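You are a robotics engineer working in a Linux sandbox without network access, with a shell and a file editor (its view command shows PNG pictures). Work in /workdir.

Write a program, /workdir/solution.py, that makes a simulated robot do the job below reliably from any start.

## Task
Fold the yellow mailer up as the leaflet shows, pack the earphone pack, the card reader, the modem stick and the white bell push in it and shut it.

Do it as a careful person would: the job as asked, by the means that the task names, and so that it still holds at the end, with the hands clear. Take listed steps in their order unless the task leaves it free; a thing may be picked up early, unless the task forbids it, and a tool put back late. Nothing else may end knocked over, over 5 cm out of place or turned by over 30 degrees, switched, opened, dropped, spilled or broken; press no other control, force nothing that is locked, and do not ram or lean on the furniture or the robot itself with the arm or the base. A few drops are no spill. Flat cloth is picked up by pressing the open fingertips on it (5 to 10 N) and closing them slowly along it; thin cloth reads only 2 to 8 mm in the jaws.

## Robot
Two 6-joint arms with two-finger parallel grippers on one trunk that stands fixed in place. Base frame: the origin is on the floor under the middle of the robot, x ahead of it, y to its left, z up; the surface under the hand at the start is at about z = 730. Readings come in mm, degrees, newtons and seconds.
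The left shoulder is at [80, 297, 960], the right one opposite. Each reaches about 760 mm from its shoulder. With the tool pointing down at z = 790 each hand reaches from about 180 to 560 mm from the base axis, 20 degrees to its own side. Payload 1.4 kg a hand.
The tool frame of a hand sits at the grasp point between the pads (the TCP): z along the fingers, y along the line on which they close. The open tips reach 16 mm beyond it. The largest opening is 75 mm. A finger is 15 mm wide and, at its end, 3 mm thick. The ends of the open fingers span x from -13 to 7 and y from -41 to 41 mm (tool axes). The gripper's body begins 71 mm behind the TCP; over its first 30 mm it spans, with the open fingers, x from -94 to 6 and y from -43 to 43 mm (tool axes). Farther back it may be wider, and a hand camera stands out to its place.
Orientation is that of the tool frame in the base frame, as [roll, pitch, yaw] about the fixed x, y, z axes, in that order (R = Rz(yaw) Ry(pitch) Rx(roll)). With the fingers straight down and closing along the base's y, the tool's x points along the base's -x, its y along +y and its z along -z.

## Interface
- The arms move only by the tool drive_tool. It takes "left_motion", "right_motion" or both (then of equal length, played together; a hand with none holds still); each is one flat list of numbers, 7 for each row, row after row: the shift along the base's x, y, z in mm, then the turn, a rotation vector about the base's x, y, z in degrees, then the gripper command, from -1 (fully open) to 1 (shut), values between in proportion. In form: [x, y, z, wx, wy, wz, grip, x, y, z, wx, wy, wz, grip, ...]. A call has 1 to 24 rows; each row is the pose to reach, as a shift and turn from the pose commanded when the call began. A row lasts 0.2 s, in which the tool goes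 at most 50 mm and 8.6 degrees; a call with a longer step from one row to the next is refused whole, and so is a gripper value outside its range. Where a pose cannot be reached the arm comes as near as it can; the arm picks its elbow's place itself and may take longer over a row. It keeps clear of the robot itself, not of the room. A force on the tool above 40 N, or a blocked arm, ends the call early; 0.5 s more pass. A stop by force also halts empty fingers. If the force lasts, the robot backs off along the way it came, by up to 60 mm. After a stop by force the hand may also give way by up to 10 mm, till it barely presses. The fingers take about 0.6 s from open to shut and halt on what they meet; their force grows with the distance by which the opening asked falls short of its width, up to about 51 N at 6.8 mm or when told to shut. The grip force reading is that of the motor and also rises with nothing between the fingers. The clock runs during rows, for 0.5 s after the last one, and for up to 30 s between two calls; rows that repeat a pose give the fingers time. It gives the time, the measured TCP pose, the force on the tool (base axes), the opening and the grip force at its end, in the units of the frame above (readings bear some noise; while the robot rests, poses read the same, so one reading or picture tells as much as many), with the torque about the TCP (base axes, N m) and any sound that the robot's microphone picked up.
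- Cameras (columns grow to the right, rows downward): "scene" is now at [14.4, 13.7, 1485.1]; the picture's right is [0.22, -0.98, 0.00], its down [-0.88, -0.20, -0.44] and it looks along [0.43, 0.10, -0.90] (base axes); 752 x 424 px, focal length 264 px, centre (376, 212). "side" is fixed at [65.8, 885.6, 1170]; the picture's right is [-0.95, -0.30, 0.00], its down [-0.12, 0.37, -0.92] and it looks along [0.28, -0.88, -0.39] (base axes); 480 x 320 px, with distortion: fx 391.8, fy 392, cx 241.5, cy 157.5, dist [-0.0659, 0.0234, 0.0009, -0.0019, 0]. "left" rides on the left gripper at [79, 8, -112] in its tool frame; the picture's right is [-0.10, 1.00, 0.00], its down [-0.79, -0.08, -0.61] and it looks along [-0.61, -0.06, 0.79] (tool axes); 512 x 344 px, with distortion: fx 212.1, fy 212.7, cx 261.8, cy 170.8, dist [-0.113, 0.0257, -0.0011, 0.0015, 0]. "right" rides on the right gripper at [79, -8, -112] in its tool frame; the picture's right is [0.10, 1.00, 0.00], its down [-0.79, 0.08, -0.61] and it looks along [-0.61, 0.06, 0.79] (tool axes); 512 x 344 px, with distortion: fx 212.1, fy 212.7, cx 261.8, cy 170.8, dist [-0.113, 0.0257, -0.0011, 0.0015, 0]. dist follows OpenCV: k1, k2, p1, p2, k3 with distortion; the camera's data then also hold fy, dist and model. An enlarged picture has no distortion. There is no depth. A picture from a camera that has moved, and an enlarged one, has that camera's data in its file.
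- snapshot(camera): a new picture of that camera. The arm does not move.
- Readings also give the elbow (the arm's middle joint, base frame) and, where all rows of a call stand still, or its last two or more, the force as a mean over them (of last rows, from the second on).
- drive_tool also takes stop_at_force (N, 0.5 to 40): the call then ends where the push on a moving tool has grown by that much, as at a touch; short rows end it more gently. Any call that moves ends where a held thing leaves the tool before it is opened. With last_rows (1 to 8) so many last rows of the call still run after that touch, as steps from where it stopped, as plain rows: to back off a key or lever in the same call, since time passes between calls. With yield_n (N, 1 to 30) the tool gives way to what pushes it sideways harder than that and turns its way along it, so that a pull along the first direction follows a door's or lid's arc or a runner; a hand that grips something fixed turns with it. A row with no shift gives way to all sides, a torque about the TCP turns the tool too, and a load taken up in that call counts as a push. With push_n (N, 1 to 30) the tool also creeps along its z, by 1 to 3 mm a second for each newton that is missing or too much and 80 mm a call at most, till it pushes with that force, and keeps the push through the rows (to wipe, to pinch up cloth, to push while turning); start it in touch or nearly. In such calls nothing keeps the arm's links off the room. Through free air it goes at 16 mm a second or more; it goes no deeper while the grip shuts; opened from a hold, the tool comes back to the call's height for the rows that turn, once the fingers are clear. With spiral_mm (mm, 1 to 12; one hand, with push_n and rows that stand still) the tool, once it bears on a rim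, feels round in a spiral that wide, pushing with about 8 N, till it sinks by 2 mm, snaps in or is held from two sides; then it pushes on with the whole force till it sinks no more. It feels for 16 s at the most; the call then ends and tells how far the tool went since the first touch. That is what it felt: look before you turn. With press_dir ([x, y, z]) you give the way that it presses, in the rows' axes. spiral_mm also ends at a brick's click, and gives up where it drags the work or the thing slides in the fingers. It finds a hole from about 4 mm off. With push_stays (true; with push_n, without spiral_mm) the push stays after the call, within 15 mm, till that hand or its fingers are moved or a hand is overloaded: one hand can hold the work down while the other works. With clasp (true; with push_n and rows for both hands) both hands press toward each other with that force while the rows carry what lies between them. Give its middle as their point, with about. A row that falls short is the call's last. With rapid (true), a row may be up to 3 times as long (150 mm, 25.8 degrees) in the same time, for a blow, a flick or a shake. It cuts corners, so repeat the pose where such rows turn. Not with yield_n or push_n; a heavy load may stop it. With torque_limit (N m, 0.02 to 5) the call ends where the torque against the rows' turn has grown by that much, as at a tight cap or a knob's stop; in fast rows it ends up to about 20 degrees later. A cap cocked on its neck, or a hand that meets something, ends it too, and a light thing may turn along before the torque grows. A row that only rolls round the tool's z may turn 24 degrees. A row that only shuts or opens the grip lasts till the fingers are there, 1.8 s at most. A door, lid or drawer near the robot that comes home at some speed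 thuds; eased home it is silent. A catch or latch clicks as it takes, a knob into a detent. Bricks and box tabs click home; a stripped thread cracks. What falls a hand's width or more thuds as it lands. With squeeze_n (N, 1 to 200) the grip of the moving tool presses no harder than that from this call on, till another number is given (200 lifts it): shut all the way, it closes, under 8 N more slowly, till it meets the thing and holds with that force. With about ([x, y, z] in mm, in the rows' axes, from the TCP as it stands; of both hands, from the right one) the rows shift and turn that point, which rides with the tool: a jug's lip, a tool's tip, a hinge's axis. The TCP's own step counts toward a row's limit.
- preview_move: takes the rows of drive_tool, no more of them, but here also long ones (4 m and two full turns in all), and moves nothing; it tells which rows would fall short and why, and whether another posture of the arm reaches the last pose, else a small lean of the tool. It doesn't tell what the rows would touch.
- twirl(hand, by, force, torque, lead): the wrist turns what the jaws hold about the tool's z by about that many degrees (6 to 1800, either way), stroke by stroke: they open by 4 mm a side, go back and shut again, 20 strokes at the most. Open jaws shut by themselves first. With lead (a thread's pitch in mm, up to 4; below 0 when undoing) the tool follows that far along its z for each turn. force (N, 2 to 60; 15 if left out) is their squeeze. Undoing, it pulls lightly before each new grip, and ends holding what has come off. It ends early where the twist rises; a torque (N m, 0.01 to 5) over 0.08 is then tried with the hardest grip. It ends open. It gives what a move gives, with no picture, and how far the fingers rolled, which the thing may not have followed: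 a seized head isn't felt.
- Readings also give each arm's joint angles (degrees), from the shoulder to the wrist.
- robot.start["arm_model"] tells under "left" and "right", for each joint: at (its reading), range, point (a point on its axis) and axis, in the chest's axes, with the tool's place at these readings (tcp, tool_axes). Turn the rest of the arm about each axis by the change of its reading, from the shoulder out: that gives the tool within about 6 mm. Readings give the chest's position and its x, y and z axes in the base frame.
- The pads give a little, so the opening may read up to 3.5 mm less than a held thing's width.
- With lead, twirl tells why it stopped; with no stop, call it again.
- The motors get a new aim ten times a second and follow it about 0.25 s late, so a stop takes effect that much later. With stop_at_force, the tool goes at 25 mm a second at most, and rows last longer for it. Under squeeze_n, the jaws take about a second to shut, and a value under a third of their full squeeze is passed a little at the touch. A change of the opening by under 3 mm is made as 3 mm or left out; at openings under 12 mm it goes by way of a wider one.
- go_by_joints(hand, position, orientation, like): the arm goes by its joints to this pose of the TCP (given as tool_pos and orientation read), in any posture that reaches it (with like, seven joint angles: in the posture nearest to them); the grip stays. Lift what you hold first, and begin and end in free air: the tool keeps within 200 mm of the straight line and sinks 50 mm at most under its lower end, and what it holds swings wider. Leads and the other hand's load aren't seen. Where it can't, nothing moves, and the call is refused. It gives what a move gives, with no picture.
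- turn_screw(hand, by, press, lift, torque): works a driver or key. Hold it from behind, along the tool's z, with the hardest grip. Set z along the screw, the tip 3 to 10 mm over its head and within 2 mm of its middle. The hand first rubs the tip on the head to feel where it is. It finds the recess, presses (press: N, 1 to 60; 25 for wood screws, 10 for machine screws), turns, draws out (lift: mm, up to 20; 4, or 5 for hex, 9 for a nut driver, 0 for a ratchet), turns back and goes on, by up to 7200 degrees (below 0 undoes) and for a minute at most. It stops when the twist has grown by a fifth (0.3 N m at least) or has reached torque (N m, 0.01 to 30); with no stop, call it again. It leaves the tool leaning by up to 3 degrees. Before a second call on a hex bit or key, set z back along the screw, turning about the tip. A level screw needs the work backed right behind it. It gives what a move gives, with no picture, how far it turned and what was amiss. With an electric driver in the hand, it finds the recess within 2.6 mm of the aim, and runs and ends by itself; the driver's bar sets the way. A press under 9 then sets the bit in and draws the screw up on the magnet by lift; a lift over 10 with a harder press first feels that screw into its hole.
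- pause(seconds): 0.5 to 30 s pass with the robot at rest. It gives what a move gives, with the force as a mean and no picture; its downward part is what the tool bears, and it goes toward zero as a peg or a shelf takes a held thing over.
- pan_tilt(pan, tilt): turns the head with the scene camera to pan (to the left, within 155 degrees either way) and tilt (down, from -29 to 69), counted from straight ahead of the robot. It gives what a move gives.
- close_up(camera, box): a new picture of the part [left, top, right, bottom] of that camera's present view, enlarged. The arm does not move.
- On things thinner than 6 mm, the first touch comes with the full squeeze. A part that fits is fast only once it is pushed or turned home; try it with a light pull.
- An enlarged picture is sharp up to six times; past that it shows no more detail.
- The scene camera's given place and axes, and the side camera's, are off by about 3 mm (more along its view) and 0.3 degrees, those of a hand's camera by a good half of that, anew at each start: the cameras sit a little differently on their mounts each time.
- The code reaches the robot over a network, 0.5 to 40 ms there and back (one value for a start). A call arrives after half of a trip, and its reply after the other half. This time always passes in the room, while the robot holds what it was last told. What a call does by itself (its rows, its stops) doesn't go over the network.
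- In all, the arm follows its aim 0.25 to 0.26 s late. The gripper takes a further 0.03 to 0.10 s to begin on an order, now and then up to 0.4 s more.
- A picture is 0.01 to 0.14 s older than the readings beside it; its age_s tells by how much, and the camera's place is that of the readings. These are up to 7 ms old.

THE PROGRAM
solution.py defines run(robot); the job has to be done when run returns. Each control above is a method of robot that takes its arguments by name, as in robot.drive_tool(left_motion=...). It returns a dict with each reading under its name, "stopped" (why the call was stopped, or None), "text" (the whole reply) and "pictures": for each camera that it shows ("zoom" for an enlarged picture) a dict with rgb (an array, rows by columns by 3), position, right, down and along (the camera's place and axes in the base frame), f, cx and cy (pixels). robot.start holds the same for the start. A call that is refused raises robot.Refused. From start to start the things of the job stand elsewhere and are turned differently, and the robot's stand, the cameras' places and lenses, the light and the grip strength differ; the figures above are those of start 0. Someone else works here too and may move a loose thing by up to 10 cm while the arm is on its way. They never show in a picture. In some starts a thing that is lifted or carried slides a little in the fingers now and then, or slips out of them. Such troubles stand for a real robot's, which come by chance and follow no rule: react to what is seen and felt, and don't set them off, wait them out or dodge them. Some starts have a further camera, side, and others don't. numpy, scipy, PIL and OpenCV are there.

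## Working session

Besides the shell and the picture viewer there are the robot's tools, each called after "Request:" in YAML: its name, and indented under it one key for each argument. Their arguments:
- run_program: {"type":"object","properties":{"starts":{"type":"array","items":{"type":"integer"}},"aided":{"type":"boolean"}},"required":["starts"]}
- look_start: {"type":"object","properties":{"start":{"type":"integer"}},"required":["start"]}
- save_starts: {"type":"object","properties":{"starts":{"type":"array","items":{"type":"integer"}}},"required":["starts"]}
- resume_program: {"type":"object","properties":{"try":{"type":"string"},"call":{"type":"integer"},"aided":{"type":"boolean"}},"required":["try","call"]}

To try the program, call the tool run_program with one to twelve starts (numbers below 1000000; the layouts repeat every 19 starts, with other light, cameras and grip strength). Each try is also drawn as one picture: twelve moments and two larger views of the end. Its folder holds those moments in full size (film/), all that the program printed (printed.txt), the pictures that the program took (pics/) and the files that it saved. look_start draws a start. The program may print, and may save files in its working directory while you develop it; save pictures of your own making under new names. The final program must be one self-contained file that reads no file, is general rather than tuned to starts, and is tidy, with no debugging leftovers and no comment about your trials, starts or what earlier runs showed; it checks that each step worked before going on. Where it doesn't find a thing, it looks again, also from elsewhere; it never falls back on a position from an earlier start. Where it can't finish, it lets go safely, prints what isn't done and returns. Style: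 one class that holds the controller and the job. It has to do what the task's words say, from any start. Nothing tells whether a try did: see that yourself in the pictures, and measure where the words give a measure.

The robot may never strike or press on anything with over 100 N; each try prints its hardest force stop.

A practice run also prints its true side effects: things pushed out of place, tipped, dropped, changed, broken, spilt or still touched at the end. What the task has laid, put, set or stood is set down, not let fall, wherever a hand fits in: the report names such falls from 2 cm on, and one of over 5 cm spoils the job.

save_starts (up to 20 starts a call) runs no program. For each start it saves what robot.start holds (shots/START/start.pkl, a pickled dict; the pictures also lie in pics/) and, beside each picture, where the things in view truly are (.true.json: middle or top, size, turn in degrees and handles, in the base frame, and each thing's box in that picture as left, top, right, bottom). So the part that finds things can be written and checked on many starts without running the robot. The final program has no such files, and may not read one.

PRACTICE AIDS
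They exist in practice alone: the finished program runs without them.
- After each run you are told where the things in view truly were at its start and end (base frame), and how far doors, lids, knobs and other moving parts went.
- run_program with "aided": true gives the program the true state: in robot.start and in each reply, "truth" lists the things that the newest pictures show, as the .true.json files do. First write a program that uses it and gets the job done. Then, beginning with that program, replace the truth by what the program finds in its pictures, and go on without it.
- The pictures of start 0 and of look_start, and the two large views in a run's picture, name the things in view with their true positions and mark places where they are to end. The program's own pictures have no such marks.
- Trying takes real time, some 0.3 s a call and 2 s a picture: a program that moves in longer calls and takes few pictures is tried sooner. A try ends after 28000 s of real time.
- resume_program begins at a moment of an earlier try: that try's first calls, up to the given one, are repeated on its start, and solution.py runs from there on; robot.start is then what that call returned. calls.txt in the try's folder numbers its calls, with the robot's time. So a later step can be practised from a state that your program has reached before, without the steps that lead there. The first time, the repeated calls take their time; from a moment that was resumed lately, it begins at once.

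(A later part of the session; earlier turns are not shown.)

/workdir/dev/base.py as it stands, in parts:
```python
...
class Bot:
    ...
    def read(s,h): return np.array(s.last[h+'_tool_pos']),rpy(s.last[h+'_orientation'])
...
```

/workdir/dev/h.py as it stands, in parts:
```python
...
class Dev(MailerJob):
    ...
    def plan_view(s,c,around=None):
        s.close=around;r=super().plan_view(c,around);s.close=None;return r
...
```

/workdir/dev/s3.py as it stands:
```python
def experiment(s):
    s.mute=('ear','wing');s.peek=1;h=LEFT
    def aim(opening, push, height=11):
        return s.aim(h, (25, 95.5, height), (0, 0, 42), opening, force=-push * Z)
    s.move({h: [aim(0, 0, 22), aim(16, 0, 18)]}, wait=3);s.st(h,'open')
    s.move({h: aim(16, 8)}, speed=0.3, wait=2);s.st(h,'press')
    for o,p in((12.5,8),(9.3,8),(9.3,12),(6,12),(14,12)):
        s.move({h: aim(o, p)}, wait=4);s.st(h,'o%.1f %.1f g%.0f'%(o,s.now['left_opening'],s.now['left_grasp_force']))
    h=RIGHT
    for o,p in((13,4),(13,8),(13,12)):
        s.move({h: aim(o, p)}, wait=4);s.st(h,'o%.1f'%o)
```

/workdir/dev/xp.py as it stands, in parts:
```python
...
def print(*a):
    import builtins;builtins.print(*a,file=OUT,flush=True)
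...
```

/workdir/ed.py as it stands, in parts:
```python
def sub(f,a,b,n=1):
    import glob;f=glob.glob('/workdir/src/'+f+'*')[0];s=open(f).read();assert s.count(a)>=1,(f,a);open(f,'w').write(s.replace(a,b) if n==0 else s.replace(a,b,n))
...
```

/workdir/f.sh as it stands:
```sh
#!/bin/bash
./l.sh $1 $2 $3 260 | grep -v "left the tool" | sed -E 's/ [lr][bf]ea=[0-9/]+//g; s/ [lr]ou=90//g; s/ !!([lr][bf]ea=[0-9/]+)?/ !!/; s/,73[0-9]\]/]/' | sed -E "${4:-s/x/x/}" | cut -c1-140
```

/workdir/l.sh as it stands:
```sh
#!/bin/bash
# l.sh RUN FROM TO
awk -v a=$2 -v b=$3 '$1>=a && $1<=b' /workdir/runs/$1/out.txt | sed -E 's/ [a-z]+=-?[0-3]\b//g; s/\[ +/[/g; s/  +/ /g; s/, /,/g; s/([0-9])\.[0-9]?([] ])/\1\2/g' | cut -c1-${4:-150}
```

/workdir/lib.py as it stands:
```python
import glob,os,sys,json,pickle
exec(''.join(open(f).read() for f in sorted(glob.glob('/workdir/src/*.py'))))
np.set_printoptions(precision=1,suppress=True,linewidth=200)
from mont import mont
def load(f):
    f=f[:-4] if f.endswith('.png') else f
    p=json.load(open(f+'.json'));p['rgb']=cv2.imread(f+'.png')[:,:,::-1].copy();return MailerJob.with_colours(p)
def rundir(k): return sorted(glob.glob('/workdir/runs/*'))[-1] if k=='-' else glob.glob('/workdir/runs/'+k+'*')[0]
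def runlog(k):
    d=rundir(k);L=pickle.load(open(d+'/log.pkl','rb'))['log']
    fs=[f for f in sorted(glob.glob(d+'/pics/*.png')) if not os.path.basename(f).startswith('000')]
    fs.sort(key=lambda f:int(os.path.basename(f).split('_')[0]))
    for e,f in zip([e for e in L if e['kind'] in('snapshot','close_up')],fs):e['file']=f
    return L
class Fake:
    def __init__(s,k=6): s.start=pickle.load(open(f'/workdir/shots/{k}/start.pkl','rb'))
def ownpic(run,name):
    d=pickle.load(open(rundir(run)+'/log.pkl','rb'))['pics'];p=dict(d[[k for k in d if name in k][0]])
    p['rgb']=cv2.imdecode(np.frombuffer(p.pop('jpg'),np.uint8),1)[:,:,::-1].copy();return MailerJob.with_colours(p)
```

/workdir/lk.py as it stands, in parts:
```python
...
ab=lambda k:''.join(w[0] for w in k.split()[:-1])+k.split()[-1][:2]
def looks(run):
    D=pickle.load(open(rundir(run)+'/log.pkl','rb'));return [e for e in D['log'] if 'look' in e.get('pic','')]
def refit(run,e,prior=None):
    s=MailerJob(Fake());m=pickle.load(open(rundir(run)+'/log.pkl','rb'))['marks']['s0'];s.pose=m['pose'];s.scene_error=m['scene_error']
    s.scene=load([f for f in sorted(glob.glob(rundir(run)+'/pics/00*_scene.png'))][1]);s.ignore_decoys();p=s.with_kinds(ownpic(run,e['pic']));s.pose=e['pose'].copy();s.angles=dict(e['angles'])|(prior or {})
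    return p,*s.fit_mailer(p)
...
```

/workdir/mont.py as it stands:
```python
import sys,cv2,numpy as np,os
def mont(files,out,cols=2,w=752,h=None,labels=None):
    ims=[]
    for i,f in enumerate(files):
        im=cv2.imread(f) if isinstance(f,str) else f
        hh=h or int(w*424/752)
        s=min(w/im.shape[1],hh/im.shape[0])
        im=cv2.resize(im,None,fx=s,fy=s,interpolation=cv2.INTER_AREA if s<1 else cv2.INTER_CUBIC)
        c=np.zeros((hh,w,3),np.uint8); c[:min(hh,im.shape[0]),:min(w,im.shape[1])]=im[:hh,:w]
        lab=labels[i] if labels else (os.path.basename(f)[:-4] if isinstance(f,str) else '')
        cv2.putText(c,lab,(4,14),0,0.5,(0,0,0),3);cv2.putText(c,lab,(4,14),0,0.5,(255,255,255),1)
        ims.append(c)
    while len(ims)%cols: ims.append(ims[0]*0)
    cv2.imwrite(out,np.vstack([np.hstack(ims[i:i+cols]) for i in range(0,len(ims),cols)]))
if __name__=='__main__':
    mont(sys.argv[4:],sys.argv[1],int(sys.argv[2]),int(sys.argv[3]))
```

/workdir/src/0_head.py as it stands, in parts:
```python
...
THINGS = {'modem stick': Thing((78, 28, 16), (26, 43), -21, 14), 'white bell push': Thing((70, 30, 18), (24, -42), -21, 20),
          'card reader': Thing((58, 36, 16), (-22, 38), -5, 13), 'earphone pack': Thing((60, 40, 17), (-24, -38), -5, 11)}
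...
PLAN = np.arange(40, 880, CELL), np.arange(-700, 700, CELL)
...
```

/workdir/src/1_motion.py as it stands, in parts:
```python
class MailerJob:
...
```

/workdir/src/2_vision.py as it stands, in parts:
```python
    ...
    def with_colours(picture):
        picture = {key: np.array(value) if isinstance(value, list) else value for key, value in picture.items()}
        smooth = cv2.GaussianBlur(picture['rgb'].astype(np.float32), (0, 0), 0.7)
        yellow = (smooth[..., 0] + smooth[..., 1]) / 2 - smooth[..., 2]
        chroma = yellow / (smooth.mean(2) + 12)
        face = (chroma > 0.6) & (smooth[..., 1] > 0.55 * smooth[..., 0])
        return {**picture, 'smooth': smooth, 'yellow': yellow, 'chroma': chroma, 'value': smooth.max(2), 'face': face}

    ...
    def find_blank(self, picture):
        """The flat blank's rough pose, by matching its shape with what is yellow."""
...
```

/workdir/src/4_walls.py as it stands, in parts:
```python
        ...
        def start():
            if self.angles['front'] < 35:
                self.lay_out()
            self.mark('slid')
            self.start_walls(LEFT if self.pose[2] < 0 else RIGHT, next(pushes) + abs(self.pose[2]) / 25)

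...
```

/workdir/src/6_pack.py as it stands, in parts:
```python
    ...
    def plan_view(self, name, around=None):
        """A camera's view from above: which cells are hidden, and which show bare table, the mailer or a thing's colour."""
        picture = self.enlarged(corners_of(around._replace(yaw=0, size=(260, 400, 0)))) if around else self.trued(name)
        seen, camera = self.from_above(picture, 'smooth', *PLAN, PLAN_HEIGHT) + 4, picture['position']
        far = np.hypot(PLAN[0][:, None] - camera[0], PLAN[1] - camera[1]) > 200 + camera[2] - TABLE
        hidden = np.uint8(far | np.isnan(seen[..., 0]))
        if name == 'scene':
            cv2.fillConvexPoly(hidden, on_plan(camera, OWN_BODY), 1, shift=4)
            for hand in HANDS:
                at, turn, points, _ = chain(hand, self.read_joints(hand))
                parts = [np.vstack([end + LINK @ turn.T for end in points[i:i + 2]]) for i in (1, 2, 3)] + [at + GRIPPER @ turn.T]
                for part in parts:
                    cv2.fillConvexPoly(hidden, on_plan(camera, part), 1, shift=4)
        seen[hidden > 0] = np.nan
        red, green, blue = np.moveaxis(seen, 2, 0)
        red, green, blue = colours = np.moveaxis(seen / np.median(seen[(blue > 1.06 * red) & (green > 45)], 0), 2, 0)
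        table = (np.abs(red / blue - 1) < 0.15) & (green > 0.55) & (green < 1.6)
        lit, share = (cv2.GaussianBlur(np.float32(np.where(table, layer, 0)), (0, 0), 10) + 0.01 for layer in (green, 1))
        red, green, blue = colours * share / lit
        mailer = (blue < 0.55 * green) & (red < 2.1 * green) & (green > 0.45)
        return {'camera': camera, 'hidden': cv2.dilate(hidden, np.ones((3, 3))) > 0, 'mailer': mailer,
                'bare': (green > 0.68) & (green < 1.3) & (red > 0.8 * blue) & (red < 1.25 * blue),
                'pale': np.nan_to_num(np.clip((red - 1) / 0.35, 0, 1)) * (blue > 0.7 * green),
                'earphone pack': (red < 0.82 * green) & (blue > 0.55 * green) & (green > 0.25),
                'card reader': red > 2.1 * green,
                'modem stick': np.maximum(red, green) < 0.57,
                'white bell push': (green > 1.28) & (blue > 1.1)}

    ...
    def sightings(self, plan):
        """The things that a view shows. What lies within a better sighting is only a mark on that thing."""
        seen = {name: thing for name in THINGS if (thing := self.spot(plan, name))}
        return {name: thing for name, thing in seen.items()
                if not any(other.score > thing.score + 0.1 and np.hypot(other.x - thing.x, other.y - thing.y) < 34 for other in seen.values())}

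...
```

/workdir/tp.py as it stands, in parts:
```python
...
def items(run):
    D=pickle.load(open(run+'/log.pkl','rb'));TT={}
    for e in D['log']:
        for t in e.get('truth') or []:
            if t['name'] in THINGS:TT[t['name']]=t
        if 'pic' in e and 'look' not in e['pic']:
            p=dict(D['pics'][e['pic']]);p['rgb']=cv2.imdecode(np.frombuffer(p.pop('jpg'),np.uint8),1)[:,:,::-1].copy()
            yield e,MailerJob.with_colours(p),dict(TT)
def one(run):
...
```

```bash
cd /workdir && cat > /tmp/a.py <<'E'
exec(open('/workdir/lib.py').read())
for d in sorted(glob.glob('runs/069*')+glob.glob('runs/070*')):
    P=pickle.load(open(d+'/log.pkl','rb'))['pics'];o={}
    for k,p in P.items():
        im=cv2.imdecode(np.frombuffer(p['jpg'],np.uint8),1)[:,:,::-1].astype(float)
        t=(im[...,2]>1.1*im[...,0])&(im[...,1]>60)
        o.setdefault(k[4:],[]).append(np.median(im[t][:,1]))
    f=sorted(glob.glob(d+'/pics/000_scene.png'))[0];im=cv2.imread(f)[:,:,::-1].astype(float);t=(im[...,2]>1.1*im[...,0])&(im[...,1]>60)
    print(d[5:],'start',np.median(im[t][:,1]),{k:np.percentile(v,[0,100]).astype(int).tolist() for k,v in o.items()})
E
python3 -W ignore /tmp/a.py; cat tv.py mkset.py lk.py
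```

```text
069_start21 start 132.0 {'scene': [134, 134], 'close': [124, 144], 'look': [137, 141], 'left': [108, 116], 'right': [128, 129]}
069_start22 start 183.0 {'scene': [177, 177], 'left': [163, 167], 'close': [152, 172], 'right': [134, 151], 'look': [156, 168]}
069_start27 start 139.0 {'scene': [136, 136], 'close': [127, 147], 'right': [143, 160], 'look': [140, 147], 'left': [128, 136]}
069_start28 start 111.0 {'scene': [112, 112], 'close': [106, 121], 'right': [100, 107], 'look': [111, 117], 'left': [112, 115]}
069_start29 start 92.0 {'scene': [117, 117], 'close': [119, 150], 'left': [132, 143], 'look': [136, 144], 'right': [115, 140]}
069_start35 start 129.0 {'scene': [129, 129], 'left': [124, 133], 'close': [114, 137], 'right': [128, 128], 'look': [124, 127]}
069_start36 start 135.0 {'scene': [137, 137], 'close': [102, 127], 'right': [144, 171], 'look': [115, 122], 'left': [126, 128]}
069_start37 start 114.0 {'scene': [111, 111], 'close': [101, 124], 'left': [105, 122], 'right': [116, 122], 'look': [114, 121]}
069_start39 start 127.0 {'scene': [126, 126], 'close': [117, 133], 'left': [119, 130], 'look': [125, 131], 'right': [117, 120]}
069_start49 start 115.0 {'scene': [116, 117], 'left': [112, 127], 'close': [116, 131], 'right': [114, 133], 'look': [117, 125]}
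070_start38 start 138.0 {'scene': [151, 151], 'close': [142, 178], 'right': [133, 152], 'look': [166, 174], 'left': [138, 145]}
070_start43 start 143.0 {'scene': [151, 152], 'close': [142, 164], 'left': [127, 163], 'right': [124, 164], 'look': [152, 165]}
070_start45 start 115.0 {'scene': [114, 114], 'close': [106, 117], 'left': [90, 110], 'right': [111, 126], 'look': [114, 121]}
070_start47 start 99.0 {'scene': [99, 99], 'close': [97, 118], 'right': [116, 123], 'look': [106, 116], 'left': [103, 112]}
070_start48 start 140.0 {'scene': [146, 146], 'close': [128, 152], 'left': [148, 159], 'look': [141, 148], 'right': [128, 144]}
070_start50 start 138.0 {'scene': [146, 148], 'left': [131, 149], 'close': [129, 154], 'right': [150, 167], 'look': [144, 147]}
070_start51 start 120.0 {'scene': [127, 127], 'close': [126, 142], 'look': [131, 134], 'left': [131, 156], 'right': [118, 122]}
070_start53 start 140.0 {'scene': [149, 150], 'close': [128, 152], 'left': [125, 158], 'look': [137, 144], 'right': [152, 168]}
070_start54 start 177.0 {}
070_start56 start 138.0 {'scene': [138, 138], 'close': [118, 152], 'left': [106, 114], 'look': [137, 147], 'right': [132, 141]}
exec(open('lib.py').read())
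import time
D=pickle.load(open('set.pkl','rb'));sel=eval('list(range(len(D)))['+sys.argv[1]+']') if ':' in sys.argv[1] else eval('['+sys.argv[1]+']')
ab=lambda k:''.join(w[0] for w in k.split()[:-1])+k.split()[-1][:2]
def one(i):
    d=D[i];s=MailerJob(Fake());p=load(d['file']);p=s.with_kinds(displaced(p,d['err'],p['position']))
    s.pose=d['prior'].copy();s.angles.update({k:v for k,v in d['angles'].items() if k in s.angles});t=time.time()
    for h in HANDS:
        if max(d['A'].get(h+' '+k,0) for k in('top','outer','inner'))>15 and s.angles[h+' top']<15:s.angles.update({h+' outer':51,h+' top':40,h+' inner':60})
        elif s.angles[h+' top']<15:s.angles.update({h+' outer':0,h+' top':0,h+' inner':0})
    pose,A,c=s.fit_mailer(p)
    o='%d %s %d %s c%.2f %.0fs '%(i,d['run'][:3],d['n'],pose-d['pose'],c,time.time()-t)+' '.join('%s=%.0f/%.0f'%(ab(k),A[k],v) for k,v in d['A'].items() if abs(A[k]-v)>3 and not(k[-3:]in('top','ner') and v>78))+' | '+' '.join('%s=%.0f'%(ab(k),v) for k,v in A.items() if k not in d['A'] and abs(v)>3 and (' ' not in k or abs(v-90)>5))
    lab=drawing(p,pose,A);im=p['rgb'].copy();im[lab==3]=(255,0,255);im[lab==2]=im[lab==2]//2+np.uint8([0,100,127])
    return o,im,p['kinds']
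from multiprocessing import Pool
cv2.setNumThreads(0)
R=Pool(2).map(one,sel)
for r in R:print(r[0])
ims=[r[1] for r in R][:6]
if len(ims)<4:ims+=[np.uint8([[0,0,0],[150,150,150],[255,0,0],[0,255,0],[0,0,255]])[r[2]] for r in R]
ims+=[ims[0]*0]*(len(ims)%2)
cv2.imwrite('v/a.png',np.vstack([np.hstack(ims[i:i+2]) for i in range(0,len(ims),2)])[:,:,::-1])
exec(open('lib.py').read())
def key(t):return t['name'][14:].replace('wall top','top').replace(' wall','').replace('lid wing','wing').replace('tuck ','')
D=[]
for d in sorted(glob.glob('runs/*')):
    k=os.path.basename(d)
    if int(k[:3])<44 or not os.path.exists(d+'/log.pkl'):continue
    P=pickle.load(open(d+'/log.pkl','rb'));L=P['log']
    fs=sorted(glob.glob(d+'/pics/*zoom.png'),key=lambda f:int(os.path.basename(f).split('_')[0]));cs=[e for e in L if e['kind']=='close_up']
    if len(fs)==len(cs)+1:fs=fs[1:]
    own=any('pic' in e for e in cs)
    if not own and len(fs)!=len(cs) or not P['marks']:print('skip',k,len(fs),len(cs));continue
    for e,f in zip(cs,fs):e['file']=f
    err=list(P['marks'].values())[0]['scene_error']
    for i,e in enumerate(L):
        if e['kind']=='close_up' and e['camera']=='scene' and e['truth'] and e['n']>10 and (not own or 'pic' in e):
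            M=[t for t in e['truth'] if t['name']=='yellow mailer']
            if not M or e['now']['left_tool_pos'][1]<350 or e['now']['right_tool_pos'][1]>-350:continue
            A={key(t):t['now'] for t in e['truth'] if 'now' in t}
            D.append(dict(run=k,n=e['n'],file=d+'/'+e['pic'] if own else e['file'],err=err,pose=np.array([*M[0]['centre'][:2],M[0]['yaw']+90]),A=A,prior=e['pose'],angles=e.get('angles') or list(P['marks'].values())[0]['angles']))
pickle.dump(D,open('set.pkl','wb'));print(len(D))
exec(open('/workdir/lib.py').read())
ab=lambda k:''.join(w[0] for w in k.split()[:-1])+k.split()[-1][:2]
def looks(run):
    D=pickle.load(open(rundir(run)+'/log.pkl','rb'));return [e for e in D['log'] if 'look' in e.get('pic','')]
def refit(run,e,prior=None):
    s=MailerJob(Fake());m=pickle.load(open(rundir(run)+'/log.pkl','rb'))['marks']['s0'];s.pose=m['pose'];s.scene_error=m['scene_error']
    s.scene=load([f for f in sorted(glob.glob(rundir(run)+'/pics/00*_scene.png'))][1]);s.ignore_decoys();p=s.with_kinds(ownpic(run,e['pic']));s.pose=e['pose'].copy();s.angles=dict(e['angles'])|(prior or {})
    return p,*s.fit_mailer(p)
if __name__=='__main__':
    rows=[]
    for a in sys.argv[1:]:
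        run,n,*pr=a.split(':');e=[e for e in looks(run) if e['n']==int(n)][0];p,pose,A,c=refit(run,e,eval('dict(%s)'%pr[0]) if pr else None)
        print(a,pose,'%.2f'%c,' '.join('%s=%.0f'%(ab(k),v) for k,v in A.items() if abs(v-90)>3 and v))
        lab=drawing(p,pose,A);im=p['rgb'].copy();im[lab==3]=(255,0,255)
        rows.append(np.hstack([im[:,130:-130],np.uint8([[0,0,0],[150,150,150],[255,0,0],[0,255,0],[0,0,255]])[p['kinds']][:,130:-130]]))
    cv2.imwrite('v/a.png',np.vstack(rows)[:,:,::-1])
```

```bash
cd /workdir && nproc && cat ed.py && python3 - <<'E'
import re
s=open('lib.py').read()
s+='''
def dec(p):
    p=dict(p);im=cv2.imdecode(np.frombuffer(p.pop('jpg'),np.uint8),1)[:,:,::-1].astype(float);G=float(os.environ.get('G',0))
    if G:
        im=im+float(os.environ.get('W',0));t=(im[...,2]>1.08*im[...,0])&(im[...,1]>60);im*=G/np.median(im[t][:,1])
    p['rgb']=np.uint8(np.clip(im,0,255));return MailerJob.with_colours(p)
def ownpic(run,name):
    d=pickle.load(open(rundir(run)+'/log.pkl','rb'))['pics'];return dec(d[[k for k in d if name in k][0]])
'''
open('lib.py','w').write(s)
s=open('tp.py').read()
s=s.replace("""            p=dict(D['pics'][e['pic']]);p['rgb']=cv2.imdecode(np.frombuffer(p.pop('jpg'),np.uint8),1)[:,:,::-1].copy()
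            yield e,MailerJob.with_colours(p),dict(TT)""","            yield e,dec(D['pics'][e['pic']]),dict(TT)")
open('tp.py','w').write(s)
E
export OMP_NUM_THREADS=1; time python3 -W ignore tp.py 070_start43 070_start48 070_start50 069_start22 069_start29; echo; G=205 W=10 python3 -W ignore tp.py 070_start43 070_start48 070_start50 069_start22 069_start29
```

```text
2
def sub(f,a,b,n=1):
    import glob;f=glob.glob('/workdir/src/'+f+'*')[0];s=open(f).read();assert s.count(a)>=1,(f,a);open(f,'w').write(s.replace(a,b) if n==0 else s.replace(a,b,n))
def cut(f,a,b,new):
    import glob;f=glob.glob('/workdir/src/'+f+'*')[0];s=open(f).read();i=s.index(a);j=s.index(b,i) if b else len(s);open(f,'w').write(s[:i]+new+s[j:])
modem scene table 19 / 23 score [64. 70.] err [-0.5  0.8 -3.4] [2.6 3.7 2.5] bad 0 []
modem scene box 4 / 4 score [58. 59.] err [5. 2. 1.] [0. 0. 0.] bad 0 []
modem close table 11 / 49 score [67. 78.] err [-0.2 -1.8 -1.2] [2.4 2.9 1.2] bad 0 []
modem close box 40 / 57 score [54. 64.] err [ 2.2 -1.4  0.2] [1.6 1.  2.3] bad 0 []
modem hand table 12 / 12 score [66. 70.] err [ 0.7  1.  -0.7] [3.4 5.2 1.6] bad 0 []
white scene table 19 / 23 score [76. 79.] err [-1.4 -1.1  0.2] [2.6 1.2 0.9] bad 0 []
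white scene box 4 / 4 score [83. 84.] err [1. 1. 1.] [0. 0. 0.] bad 0 []
white close table 22 / 60 score [78. 81.] err [-3.3 -0.9  0.2] [3.1 1.2 1.2] bad 0 []
white close box 35 / 46 score [66. 76.] err [-2.   1.7  0.2] [1.4 1.4 1.3] bad 0 []
white hand table 24 / 24 score [50. 82.] err [-4.2  3.3 -0.3] [3.3 2.3 2.7] bad 3 [('070.48', 320, 52, 86), ('070.50', 360, 70, -6)]
card  scene table 16 / 27 score [67. 79.] err [ 0.   0.3 -1.4] [0.9 1.5 2.4] bad 0 []
card  close table 19 / 71 score [72. 86.] err [-1.4  0.9 -0.1] [0.5 1.6 1.9] bad 0 []
card  close box 30 / 35 score [70. 72.] err [-0.   1.2 -0.4] [1.4 1.2 1. ] bad 0 []
card  hand table 17 / 17 score [51. 72.] err [0.  0.7 1. ] [2.5 2.4 2.1] bad 0 []
earph scene table 27 / 27 score [66. 72.] err [0.3 0.1 1.1] [1.8 1.6 2.5] bad 0 []
earph close table 26 / 81 score [70. 84.] err [-1.6  0.9  0.1] [1.5 1.6 0.8] bad 0 []
earph close box 25 / 25 score [56. 61.] err [ 1.8 -0.5 -0.2] [2.  1.4 0.7] bad 0 []
earph hand table 23 / 23 score [71. 74.] err [ 0.5  1.1 -1.1] [2.3 2.6 1.8] bad 4 [('070.48', 85, 55, 0), ('070.50', 47, 53, -13)]

modem scene table 18 / 23 score [62. 67.] err [-0.3  0.3 -5.8] [2.3 3.7 1.5] bad 0 []
modem scene box 4 / 4 score [56. 56.] err [5. 2. 1.] [0. 0. 0.] bad 0 []
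modem close table 11 / 49 score [69. 77.] err [-0.2 -1.8 -1.2] [2.4 2.9 1.2] bad 0 []
modem close box 40 / 57 score [57. 64.] err [ 1.9 -1.4  0.7] [1.5 1.1 1.8] bad 0 []
modem hand table 12 / 12 score [66. 69.] err [ 0.7  1.  -0.9] [3.4 5.2 2.1] bad 0 []
white scene table 11 / 23 score [83. 84.] err [-0.6 -1.7 -0.2] [0.8 1.1 0.4] bad 0 []
white close table 20 / 60 score [64. 80.] err [-3.3 -1.3  0.1] [3.2 1.1 0.9] bad 0 []
white close box 1 / 46 score [57. 57.] err [-2.  0.  1.] [0. 0. 0.] bad 0 []
white hand table 14 / 14 score [58. 80.] err [-2.2  2.4  0.1] [2.1 1.4 1. ] bad 2 [('070.48', 320, 52, -85), ('069.29', 343, 53, -82)]
card  scene table 12 / 27 score [62. 63.] err [0.8 0.2 2.5] [1.7 1.7 3.7] bad 0 []
card  close table 19 / 71 score [73. 85.] err [-1.4  0.9 -0.1] [0.5 1.6 1.9] bad 0 []
card  close box 30 / 35 score [69. 72.] err [ 0.   1.2 -0.4] [1.4 1.2 1. ] bad 0 []
card  hand table 11 / 13 score [65. 84.] err [-0.3  1.5  0.5] [2.9 2.5 1.4] bad 0 []
earph scene table 27 / 27 score [66. 70.] err [ 0.  -0.   1.7] [2.  2.1 3.4] bad 0 []
earph close table 26 / 81 score [71. 81.] err [-1.6  0.3  0.1] [1.5 1.5 0.8] bad 0 []
earph close box 25 / 25 score [58. 60.] err [ 2.4 -0.5 -0.2] [1.4 1.4 0.7] bad 0 []
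earph hand table 23 / 23 score [71. 74.] err [ 0.5  1.2 -0.3] [2.3 2.5 1.3] bad 4 [('070.48', 85, 55, 0), ('070.50', 47, 51, -13)]
real	0m17.793s
user	0m31.398s
sys	0m0.814s
```

```bash
cd /workdir && python3 - <<'E'
from ed import *
sub('6',"""        mailer = (blue < 0.55 * green) & (red < 2.1 * green) & (green > 0.45)
""","""        bright = np.moveaxis(seen, 2, 0) > 243
        mailer = (blue < np.where(bright[1], 0.7, 0.55) * green) & (red < 2.1 * green) & (green > 0.45)
""")
sub('6',"""'card reader': red > 2.1 * green,""","""'card reader': red > np.where(blue > 0.7 * green, 1.7, 2.1) * green,""")
sub('6',"""'white bell push': (green > 1.28) & (blue > 1.1)}""","""'white bell push': ((green > 1.28) | bright[1]) & ((blue > 1.1) | bright[2])}""")
sub('2',"""        chroma = yellow / (smooth.mean(2) + 12)
""","""        overexposure = np.interp(smooth[..., 1], [170, 235, 255], [1, 1.4, 2.4]).astype(np.float32)
        chroma = overexposure * yellow / (smooth.mean(2) + 12)
""")
E
export OMP_NUM_THREADS=1; python3 -W ignore tp.py 070_start43 070_start48 070_start50 069_start22 069_start29 | grep -E "^(white|card)"; echo; G=205 W=10 python3 -W ignore tp.py 070_start43 070_start48 070_start50 069_start22 069_start29| grep -E "^(white|card)"
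```

```text
white scene table 19 / 23 score [76. 79.] err [-1.4 -1.1  0.2] [2.6 1.2 0.9] bad 0 []
white scene box 4 / 4 score [83. 84.] err [1. 1. 1.] [0. 0. 0.] bad 0 []
white close table 22 / 60 score [78. 81.] err [-3.3 -0.9  0.2] [3.1 1.2 1.2] bad 0 []
white close box 35 / 46 score [66. 76.] err [-2.   1.7  0.2] [1.4 1.4 1.3] bad 0 []
white hand table 24 / 24 score [50. 82.] err [-4.2  3.3 -0.3] [3.3 2.3 2.7] bad 3 [('070.48', 320, 52, 86), ('070.50', 360, 70, -6)]
card  scene table 16 / 27 score [75. 83.] err [-0.8  0.3 -0.4] [1.1 1.5 2.1] bad 0 []
card  close table 19 / 71 score [74. 86.] err [-1.2  0.9  0.2] [0.6 1.6 0.8] bad 0 []
card  close box 30 / 35 score [70. 72.] err [-0.   1.2 -0.4] [1.4 1.2 1. ] bad 0 []
card  hand table 17 / 17 score [57. 75.] err [-0.1  0.8 -0.2] [2.7 2.5 2.6] bad 0 []

white scene table 21 / 23 score [79. 83.] err [-1.4 -1.1  0.1] [2.7 1.2 0.6] bad 4 [('069.22', 32, 63, -38), ('069.22', 33, 54, -56)]
white scene box 2 / 4 score  err [nan nan nan] [nan nan nan] bad 2 [('070.43', 461, 75, -17), ('070.43', 487, 78, -20)]
white close table 24 / 60 score [78. 82.] err [-3.2 -0.9  0.3] [3.2 1.2 1.1] bad 2 [('069.22', 36, 60, -53), ('069.22', 39, 57, -50)]
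white close box 35 / 46 score [69. 78.] err [-1.9  1.7 -0.2] [1.4 1.4 1.5] bad 0 []
white hand table 23 / 24 score [62. 83.] err [-3.6  2.4 -0.5] [3.  1.2 1.9] bad 8 [('070.43', 39, 70, -39), ('070.43', 46, 50, -45)]
white hand box 6 / 6 score  err [nan nan nan] [nan nan nan] bad 6 [('070.43', 458, 60, 25), ('070.43', 484, 65, 22)]
card  scene table 16 / 27 score [74. 78.] err [-1.2  0.8 -1.4] [0.4 1.7 2.4] bad 0 []
card  close table 19 / 71 score [75. 86.] err [-1.2  0.9  0.4] [0.6 1.6 0.7] bad 0 []
card  close box 30 / 35 score [69. 72.] err [ 0.   1.2 -0.4] [1.4 1.2 1. ] bad 0 []
card  hand table 17 / 17 score [55. 71.] err [-0.1  0.7  1. ] [2.7 2.4 2.3] bad 0 []
```

```bash
cd /workdir && python3 - <<'E'
from ed import *
sub('6',"""((green > 1.28) | bright[1]) & ((blue > 1.1) | bright[2])}""","""((green > 1.28) | bright[0] & bright[1] & (green > 1.12)) & (blue > 1.1)}""")
sub('6',"> 243","> 250")
E
export OMP_NUM_THREADS=1; for G in 190 205; do G=$G W=10 python3 -W ignore tp.py 070_start43 070_start48 070_start50 069_start22 069_start29| grep -E "^(white)"; done
cat > /tmp/a.py <<'E'
exec(open('/workdir/lib.py').read())
ims=[ownpic(r,n)['rgb'] for r,n in (('070_start43','p461'),('069_start22','p032'))]
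cv2.imwrite('v/a.png',np.vstack(ims)[:,:,::-1])
E
G=205 W=10 python3 /tmp/a.py
```

```text
white scene table 17 / 23 score [78. 82.] err [-1.8 -0.9 -0.1] [2.4 1.3 0.9] bad 0 []
white close table 22 / 60 score [79. 82.] err [-3.2 -0.9 -0.1] [3.2 1.2 0.8] bad 0 []
white close box 35 / 46 score [67. 77.] err [-1.9  1.7  0.3] [1.4 1.4 1.5] bad 0 []
white hand table 21 / 21 score [73. 83.] err [-3.8  2.7  0.4] [3.5 1.3 1.4] bad 3 [('070.48', 320, 52, -88), ('070.50', 360, 68, -6)]
white scene table 13 / 23 score [75. 84.] err [-1.2 -1.6  0.2] [1.4 1.1 0.9] bad 0 []
white close table 22 / 60 score [79. 83.] err [-3.2 -1.   0. ] [3.2 1.2 0.8] bad 0 []
white close box 21 / 46 score [57. 78.] err [-1.7  1.2  0.2] [1.6 1.6 1.4] bad 0 []
white hand table 20 / 20 score [56. 81.] err [-4.2  2.9  0.8] [3.7 1.2 1.8] bad 3 [('070.48', 320, 52, -85), ('070.50', 360, 58, -3)]
```

View /workdir/v/a.png

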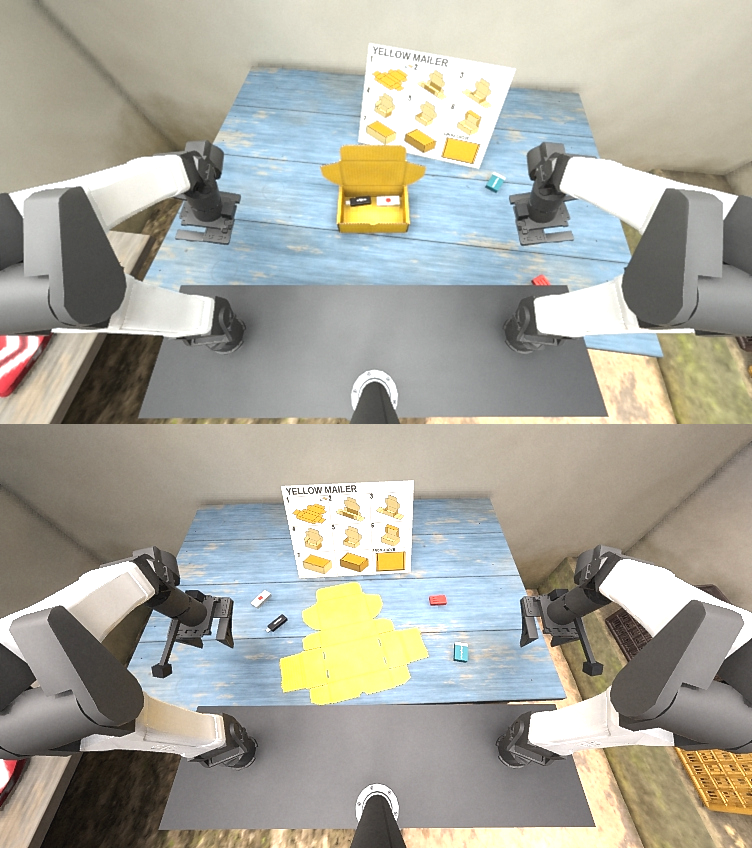

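```bash
cd /workdir && python3 - <<'E'
from ed import *
sub('6',"""((green > 1.28) | bright[0] & bright[1] & (green > 1.12)) & (blue > 1.1)}""","""(green > np.where(bright[0] & bright[1], 1.12, 1.28)) & ((blue > 1.1) | bright[2])}""")
E
export OMP_NUM_THREADS=1; for G in 205; do G=$G W=10 python3 -W ignore tp.py 070_start43 070_start48 070_start50 069_start22 069_start29| grep -E "^(white)"; done
cat > ts.py <<'E'
exec(open('/workdir/lib.py').read())
class O(MailerJob):
    def trued(s,c):return s.pic
def one(k):
    s=O(Fake(k));out=[]
    for c in('scene','left','right'):
        T={t['name']:t for t in json.load(open(f'shots/{k}/pics/000_{c}.true.json'))['things']}
        p=dict(s.robot.start['pictures'][c]);p['rgb']=np.uint8(np.clip(p['rgb']*float(os.environ.get('K',1)),0,255));s.pic=p=s.with_colours(p)
        if c=='scene':
            M=T['yellow mailer'];r=s.find_blank(p);TT=T
            e=None if r is None else r-[*M['centre'][:2],M['yaw']+90]
            if e is None or np.abs(e).max()>12:print(k,'blank',e)
        plan=s.plan_view(c);seen=s.sightings(plan)
        for n in THINGS:
            t=T.get(n) or TT.get(n);g=seen.get(n)
            vis=t and not plan['hidden'][np.searchsorted(PLAN[0],t['centre'][0]-45):np.searchsorted(PLAN[0],t['centre'][0]+45),np.searchsorted(PLAN[1],t['centre'][1]-45):np.searchsorted(PLAN[1],t['centre'][1]+45)].any()
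            if g and(not t or np.hypot(g.x-t['centre'][0],g.y-t['centre'][1])>(12 if c=='scene' else 50)):out.append((k,c,n,'false',round(g.score,2),int(g.x),int(g.y)))
            elif g:out.append((k,c,n,'ok',g.score))
            elif vis and c=='scene':out.append((k,c,n,'missed',t['centre']))
    return out
from multiprocessing import Pool
R=sum(Pool(2).map(one,[int(d[6:]) for d in glob.glob('shots/*')]),[])
for n in THINGS:print(n,sum(r[2]==n and r[3]=='ok' for r in R),'min %.2f'%min(r[4] for r in R if r[2]==n and r[3]=='ok' and r[1]=='scene'))
for r in R:
    if r[3]!='ok':print(r)
E
python3 -W ignore ts.py; K=1.12 python3 -W ignore ts.py
```

```text
white scene table 13 / 23 score [79. 84.] err [-1.2 -1.6  0.2] [1.4 1.1 0.9] bad 0 []
white close table 22 / 60 score [79. 83.] err [-3.2 -0.9 -0.4] [3.2 1.2 0.9] bad 0 []
white close box 35 / 46 score [68. 77.] err [-1.9  1.7 -0.3] [1.4 1.4 1.5] bad 0 []
white hand table 21 / 21 score [73. 83.] err [-3.9  2.6  0.4] [3.3 1.3 1.4] bad 3 [('070.48', 320, 52, -85), ('070.50', 360, 68, -6)]
modem stick 86 min 0.63
white bell push 111 min 0.75
card reader 82 min 0.71
earphone pack 107 min 0.57
(132, 'scene', 'earphone pack', 'false', np.float64(0.77), 538, -468)
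(147, 'right', 'modem stick', 'false', np.float64(0.63), 492, 160)
(9, 'scene', 'earphone pack', 'false', np.float64(0.62), 392, -290)
(2, 'right', 'modem stick', 'false', np.float64(0.52), 438, 274)
(112, 'left', 'card reader', 'false', np.float64(0.56), 560, -264)
(126, 'scene', 'earphone pack', 'false', np.float64(0.78), 668, -258)
(109, 'right', 'modem stick', 'false', np.float64(0.62), 498, 164)
(142, 'scene', 'earphone pack', 'false', np.float64(0.63), 394, -282)
(117, 'left', 'card reader', 'false', np.float64(0.59), 610, -216)
(148, 'left', 'card reader', 'false', np.float64(0.73), 524, -244)
(111, 'scene', 'modem stick', 'false', np.float64(0.69), 444, 352)
(116, 'right', 'modem stick', 'false', np.float64(0.54), 436, 278)
(123, 'right', 'white bell push', 'false', np.float64(0.54), 714, -176)
(18, 'right', 'earphone pack', 'false', np.float64(0.67), 584, -444)
(107, 'scene', 'earphone pack', 'false', np.float64(0.81), 666, -260)
(135, 'right', 'modem stick', 'false', np.float64(0.51), 428, 270)
(155, 'left', 'card reader', 'false', np.float64(0.64), 610, -216)
modem stick 87 min 0.63
white bell push 110 min 0.75
card reader 82 min 0.71
earphone pack 107 min 0.57
(132, 'scene', 'earphone pack', 'false', np.float64(0.77), 536, -470)
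(147, 'right', 'modem stick', 'false', np.float64(0.63), 492, 160)
(2, 'right', 'modem stick', 'false', np.float64(0.52), 438, 274)
(112, 'left', 'card reader', 'false', np.float64(0.56), 560, -264)
(126, 'scene', 'earphone pack', 'false', np.float64(0.78), 668, -258)
(109, 'right', 'modem stick', 'false', np.float64(0.62), 498, 164)
(142, 'scene', 'earphone pack', 'false', np.float64(0.62), 394, -282)
(117, 'left', 'card reader', 'false', np.float64(0.59), 610, -216)
(148, 'left', 'card reader', 'false', np.float64(0.73), 524, -244)
(111, 'scene', 'modem stick', 'false', np.float64(0.69), 444, 352)
(116, 'right', 'modem stick', 'false', np.float64(0.54), 436, 278)
(123, 'right', 'white bell push', 'false', np.float64(0.53), 714, -176)
(18, 'right', 'earphone pack', 'false', np.float64(0.66), 584, -444)
(127, 'scene', 'earphone pack', 'false', np.float64(0.66), 648, -388)
(12, 'right', 'white bell push', 'false', np.float64(0.72), 502, 306)
(107, 'scene', 'earphone pack', 'false', np.float64(0.81), 666, -260)
(101, 'left', 'modem stick', 'false', np.float64(0.52), 186, 80)
(135, 'right', 'modem stick', 'false', np.float64(0.51), 428, 270)
(155, 'left', 'card reader', 'false', np.float64(0.64), 610, -216)
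```

```bash
cd /workdir && cat > tl.py <<'E'
exec(open('/workdir/lk.py').read().split('if __name__')[0])
def key(t):return t['name'][14:].replace('wall top','top').replace(' wall','').replace('lid wing','wing').replace('tuck ','')
def one(a):
    run,e=a;p,pose,A,c=refit(run,e);M=[t for t in e['truth'] if t['name']=='yellow mailer']
    if not M:return
    T={key(t):t['now'] for t in e['truth'] if 'now' in t};d=pose-[*M[0]['centre'][:2],M[0]['yaw']+90]
    return run,e['n'],d,{k:(A[k],v) for k,v in T.items() if not(k[-3:]in('top','ner') and v>78)},c
from multiprocessing import Pool
cv2.setNumThreads(0)
for run in sys.argv[1:]:
    R=[r for r in Pool(2).map(one,[(run,e) for e in looks(run)]) if r];D=np.array([r[2] for r in R])
    print(run,len(R),'pose',D.mean(0),D.std(0),'max doubt %.2f'%max(r[4] for r in R),' '.join('%d:%s=%.0f/%.0f'%(r[1],ab(k),*v) for r in R for k,v in r[3].items() if abs(v[0]-v[1])>7 and 'ear' not in k))
E
export OMP_NUM_THREADS=1; time python3 -W ignore tl.py 069_start22 070_start38;  G=195 W=12 python3 -W ignore tl.py 069_start22 070_start38; for r in 069_start22 070_start38; do grep -o '^[0-9]* look.*!!.*' runs/$r/out.txt | sed -E 's/ look.*!!/:/' | tr '\n' ' '; echo; done
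```

```text
069_start22 21 pose [-0.5  2.5  0.2] [7.1 8.5 0.8] max doubt 0.26 494:rou=51/90 531:rwi=75/89
070_start38 17 pose [ 3.7 -1.5  0.1] [0.5 0.3 0.2] max doubt 0.16 
069_start22 21 pose [-0.5  2.6  0.3] [7.1 8.5 0.8] max doubt 0.27 494:rou=51/90 531:rwi=75/89
070_start38 17 pose [ 3.7 -1.4  0.1] [0.5 0.4 0.2] max doubt 0.16 464:rwi=69/95
99:lbea=-6/0 rfea=-6/0 137:lbea=22/0 rbea=-8/1 306:lfea=96/90 rfea=96/90 454:rwi=86/81 481:lwi=94/99 531:rwi=74/89 
58:fr=6/0 rbea=-6/0 72:fr=6/0 rbea=-8/0 110:lbea=-6/1 rbea=-11/0 278:lfea=98/90 rfea=96/90 rwi=8/1 292:lfea=98/90 rfea=96/90 313:rfea=96/90 334:rfea=96/90 353:rfea=96/90 375:rfea=96/90 404:rfea=96/90 428:rfea=96/90 448:rfea=96/90 464:rfea=96/90 
real	0m28.220s
user	0m50.143s
sys	0m0.468s
```

```bash
cd /workdir; ./f.sh 070_start45 318 452
```

```text
320 look [-2 0 0] M[385,0],0,t0 
320 == s3 t=448 M[385,0],0,t0
324 lifted r [-48 44 87] F [-8 3 0] o2 M[387,3,757],0,t24 ba=58 fr=74
328 down r [-62 47 35] F [2 2 15] o2 M[386,-1],-1,t0 fr=89 lin=7 lou=13 lto=7
329 miss 4 l [14 123 107] F [1 5 4] o60 M[387,-1],-1,t0 fr=89 lin=6 lou=74 lto=7
330 miss 6 l [16 64 91] F [-1 6 -2] o62 M[387,-1],-1,t0 fr=89 lin=22 lou=91 lto=38
330 b54 l [16 64 91] F [-1 6 -2] o62 M[387,-1],-1,t0 fr=89 lin=22 lou=91 lto=38
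335 back r [54 106 130 ] F [9 1 -1] o55 M[376,-8],-6,t1 ba=85 lin=18 lou=91 lto=40
337 b170 l [14 94 18 ] F [-2 -2 9] o20 M[377,-9],-6,t0 ba=86 fr=83 lin=91 lto=77
339 clamped l [16 89 17] F [-4 0 7] o9 M[386,-10],-1,t0 ba=83 fr=83 lin=111 lto=69
344 squeezed l [18 90 19] F [-3 0 -4] o8 M[388,-8],-1,t0 ba=83 fr=91 lin=110 lto=70
347 == first t=499 M[388,-9],-1,t0 ba=83 fr=91 lin=110 lto=70
348 lifted l [17 97 37] F [3 -3 -4] o8 M[387,-7,755],0,t3 ba=83 fr=91 lin=110 lto=70
352 down l [16 94 15] F [-2 3 15] o8 M[390,-8],0,t1 ba=83 fr=91 lin=110 lto=70 rin=6 rou=13 rto=6
353 miss 2 r [15 123 108] F [2 3 3] o60 M[390,-7],1,t1 lin=110 lto=70 rin=6 rou=72 rto=7
354 miss 6 r [15 61 90] F [-1 3 -4] o64 M[390,-6],1,t0 lin=110 lto=70 rin=13 rou=91 rto=49
354 b54 r [15 61 90] F [-1 3 -4] o64 M[390,-6],1,t0 lin=110 lto=70 rin=13 rou=91 rto=49
357 b180 r [13 88 14] F [-2 1 2] o10 M[392,-6],2,t0 lin=110 lto=70 rin=109 rto=69
358 squeezed r [13 94 13] F [-3 1 10] o9 M[392,-5],2,t0 lin=110 lto=70 rin=110 rto=70
358 == second t=522 M[392,-5],2,t0 lin=110 lto=70 rin=110 rto=70
364 seat 12 r [19 93 13] F [-3 2 4] o9 M[392,-5],2,t0 lin=110 lto=70 rin=110 rto=70
370 seat 12 l [22 98 13] F [-3 3 5] o9 M[393,-6],1,t0 lin=111 lto=69 rin=110 rto=70
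376 seat 14 r [21 95 13] F [-4 2 4] o9 M[394,-7],1,t0 lin=111 lto=69 rin=110 rto=70
382 seat 14 l [23 96 13] F [-2 0 5] o9 M[394,-8],1,t0 lin=111 lto=69 rin=110 rto=70
388 seat 14 r [21 95 13] F [-3 3 5] o9 M[395,-9],1,t0 lin=111 lto=69 rin=110 rto=70
394 seat 14 l [22 95 13] F [0 0 3] o9 M[395,-9],1,t0 lin=111 lto=69 rin=110 rto=70
400 seat 16 r [21 95 13] F [-3 3 4] o9 M[395,-8],1,t0 lin=111 lto=70 rin=110 rto=70
406 seat 16 l [22 95 13] F [-3 1 5] o9 M[396,-9],1,t0 lin=111 lto=69 rin=110 rto=70
412 seat 16 r [21 95 13] F [-2 3 3] o9 M[396,-9],1,t0 lin=111 lto=69 rin=110 rto=70
418 seat 16 l [23 95 13] F [-2 -1 3] o9 M[397,-10],1,t0 lin=111 lto=69 rin=110 rto=70
424 seat 16 r [22 96 14] F [-3 2 4] o9 M[397,-9],1,t0 lin=111 lto=69 rin=111 rto=70
430 seat 16 l [22 95 13] F [-2 2 4] o9 M[398,-9],1,t0 lin=110 lto=70 rin=110 rto=70
433 home r [22 92 13] F [-4 1 4] o17 M[397,-8],1,t0 lin=105 lto=69 rin=100 rou=89 rto=73
435 home l [23 93 13] F [-2 4 3] o17 M[397,-8],1,t0 lin=102 lto=72 rin=100 rou=89 rto=73
441 look [65 -17 33] M[292,-5,791],2,t74 lin=65 lou=53 lto=43 rin=64 rou=52 rto=44 !! lin=92/65/53 lto=88/43 rin=92/64/52 rto=88/44
441 == s4 t=668 M[292,-5,791],2,t74 lin=65 lou=53 lto=43 rin=64 rou=52 rto=44
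452 carried r [-40 -6 81] F [2 1 19] o15 M[349,135,824],-30,t133 ba=85 fr=92 li=48 rin=84 rou=60 rto=27
```

```bash
cd /workdir && cat /tmp/s3.py; cp /tmp/s3.py s3.py; python3 s3.py 070_start45 070_start50 070_start56 070_start47 070_start48 2>&1 | cut -c1-260 | head -70
```

```text
exec(open('/workdir/lib.py').read())
def seq(run,h):
    L=pickle.load(open(rundir(run)+'/log.pkl','rb'))['log'];o='';last=(0,0)
    for e in L:
        if 'now' in e and e['truth']:
            A={t['name'][14:]:t['now'] for t in e['truth'] if 'now' in t};t=A.get(h+' wall top',0);i=A.get(h+' inner wall',0);ou=A.get(h+' outer wall',0)
            if t+i+ou<255 or e['now'][h+'_opening']>22:continue
            cur=(e['now'][h+'_opening'],e['now'][h+'_contact_force'][2])
            y=98.2+63.3*cos(ou)+6.8*cos(ou+t)+63*cos(ou+t+i)
            if abs(cur[0]-last[0])>.8 or abs(cur[1]-last[1])>7 or t>79:
                o+=' %d:o%.1f F%d t%.0f y%.1f|'%(e['n']%100,*cur,t,y);last=cur
            if t>79:break
    if o:print(run[:3],run[-2:],h[0],o)
for run in sys.argv[1:]:
    for h in HANDS:seq(run,h)
070 45 l  37:o19.6 F9 t77 y79.1| 38:o15.0 F7 t72 y84.9| 39:o9.0 F6 t69 y91.8| 44:o8.4 F-3 t70 y91.9| 51:o8.4 F3 t70 y91.9| 52:o8.4 F14 t70 y91.9| 56:o8.4 F0 t70 y91.9| 57:o8.4 F15 t70 y91.9| 65:o16.9 F3 t69 y83.4| 66:o16.7 F15 t72 y84.4| 67:o13.4 F18 t69 y86.4
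070 45 r  56:o10.3 F0 t69 y90.4| 58:o8.6 F9 t70 y91.9| 59:o16.9 F2 t69 y89.3| 60:o16.9 F15 t70 y88.7| 61:o9.7 F17 t69 y90.6| 62:o8.8 F19 t71 y91.9| 63:o16.7 F20 t70 y90.3| 64:o8.8 F4 t70 y91.9| 71:o16.9 F0 t69 y84.0| 72:o16.9 F13 t73 y83.9| 73:o14.7 F15 t71 y8
070 50 l  23:o20.2 F8 t77 y79.0| 24:o8.8 F5 t70 y91.8| 30:o8.6 F-2 t70 y91.8| 38:o8.6 F14 t70 y91.9| 42:o8.6 F1 t70 y91.8| 43:o8.6 F15 t70 y91.8| 51:o16.7 F0 t68 y83.8| 52:o16.7 F12 t73 y84.0| 53:o10.3 F19 t69 y90.1| 55:o16.2 F25 t69 y90.2| 56:o8.8 F5 t69 y91.
070 50 r  42:o10.3 F0 t80 y90.7|
070 56 l  82:o20.7 F10 t80 y77.2|
070 56 r  1:o10.2 F0 t69 y90.6| 3:o8.5 F7 t75 y92.0| 4:o16.0 F2 t76 y90.6| 5:o16.0 F15 t83 y90.7|
070 47 l  68:o20.0 F0 t74 y79.8| 69:o17.7 F6 t75 y82.3| 70:o9.3 F3 t70 y91.9| 76:o8.4 F-1 t70 y92.0| 84:o8.4 F16 t70 y91.9| 86:o8.4 F9 t70 y91.9| 88:o8.4 F0 t70 y91.9| 89:o8.4 F13 t70 y91.9| 97:o16.8 F2 t69 y83.7| 98:o16.8 F15 t73 y84.4| 99:o13.3 F17 t69 y86.4
070 47 r  88:o9.9 F0 t80 y91.6|
070 48 l  57:o17.4 F-1 t75 y81.5| 58:o17.4 F9 t75 y81.8| 59:o9.3 F3 t72 y91.8| 65:o8.4 F0 t72 y91.9| 73:o8.4 F16 t72 y91.9| 77:o8.4 F0 t72 y91.9| 78:o8.4 F13 t72 y91.9| 86:o16.7 F1 t72 y90.7| 87:o16.7 F12 t82 y90.7|
070 48 r  76:o16.7 F14 t74 y80.8| 77:o9.3 F0 t75 y91.8| 78:o9.3 F13 t80 y91.8|
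```

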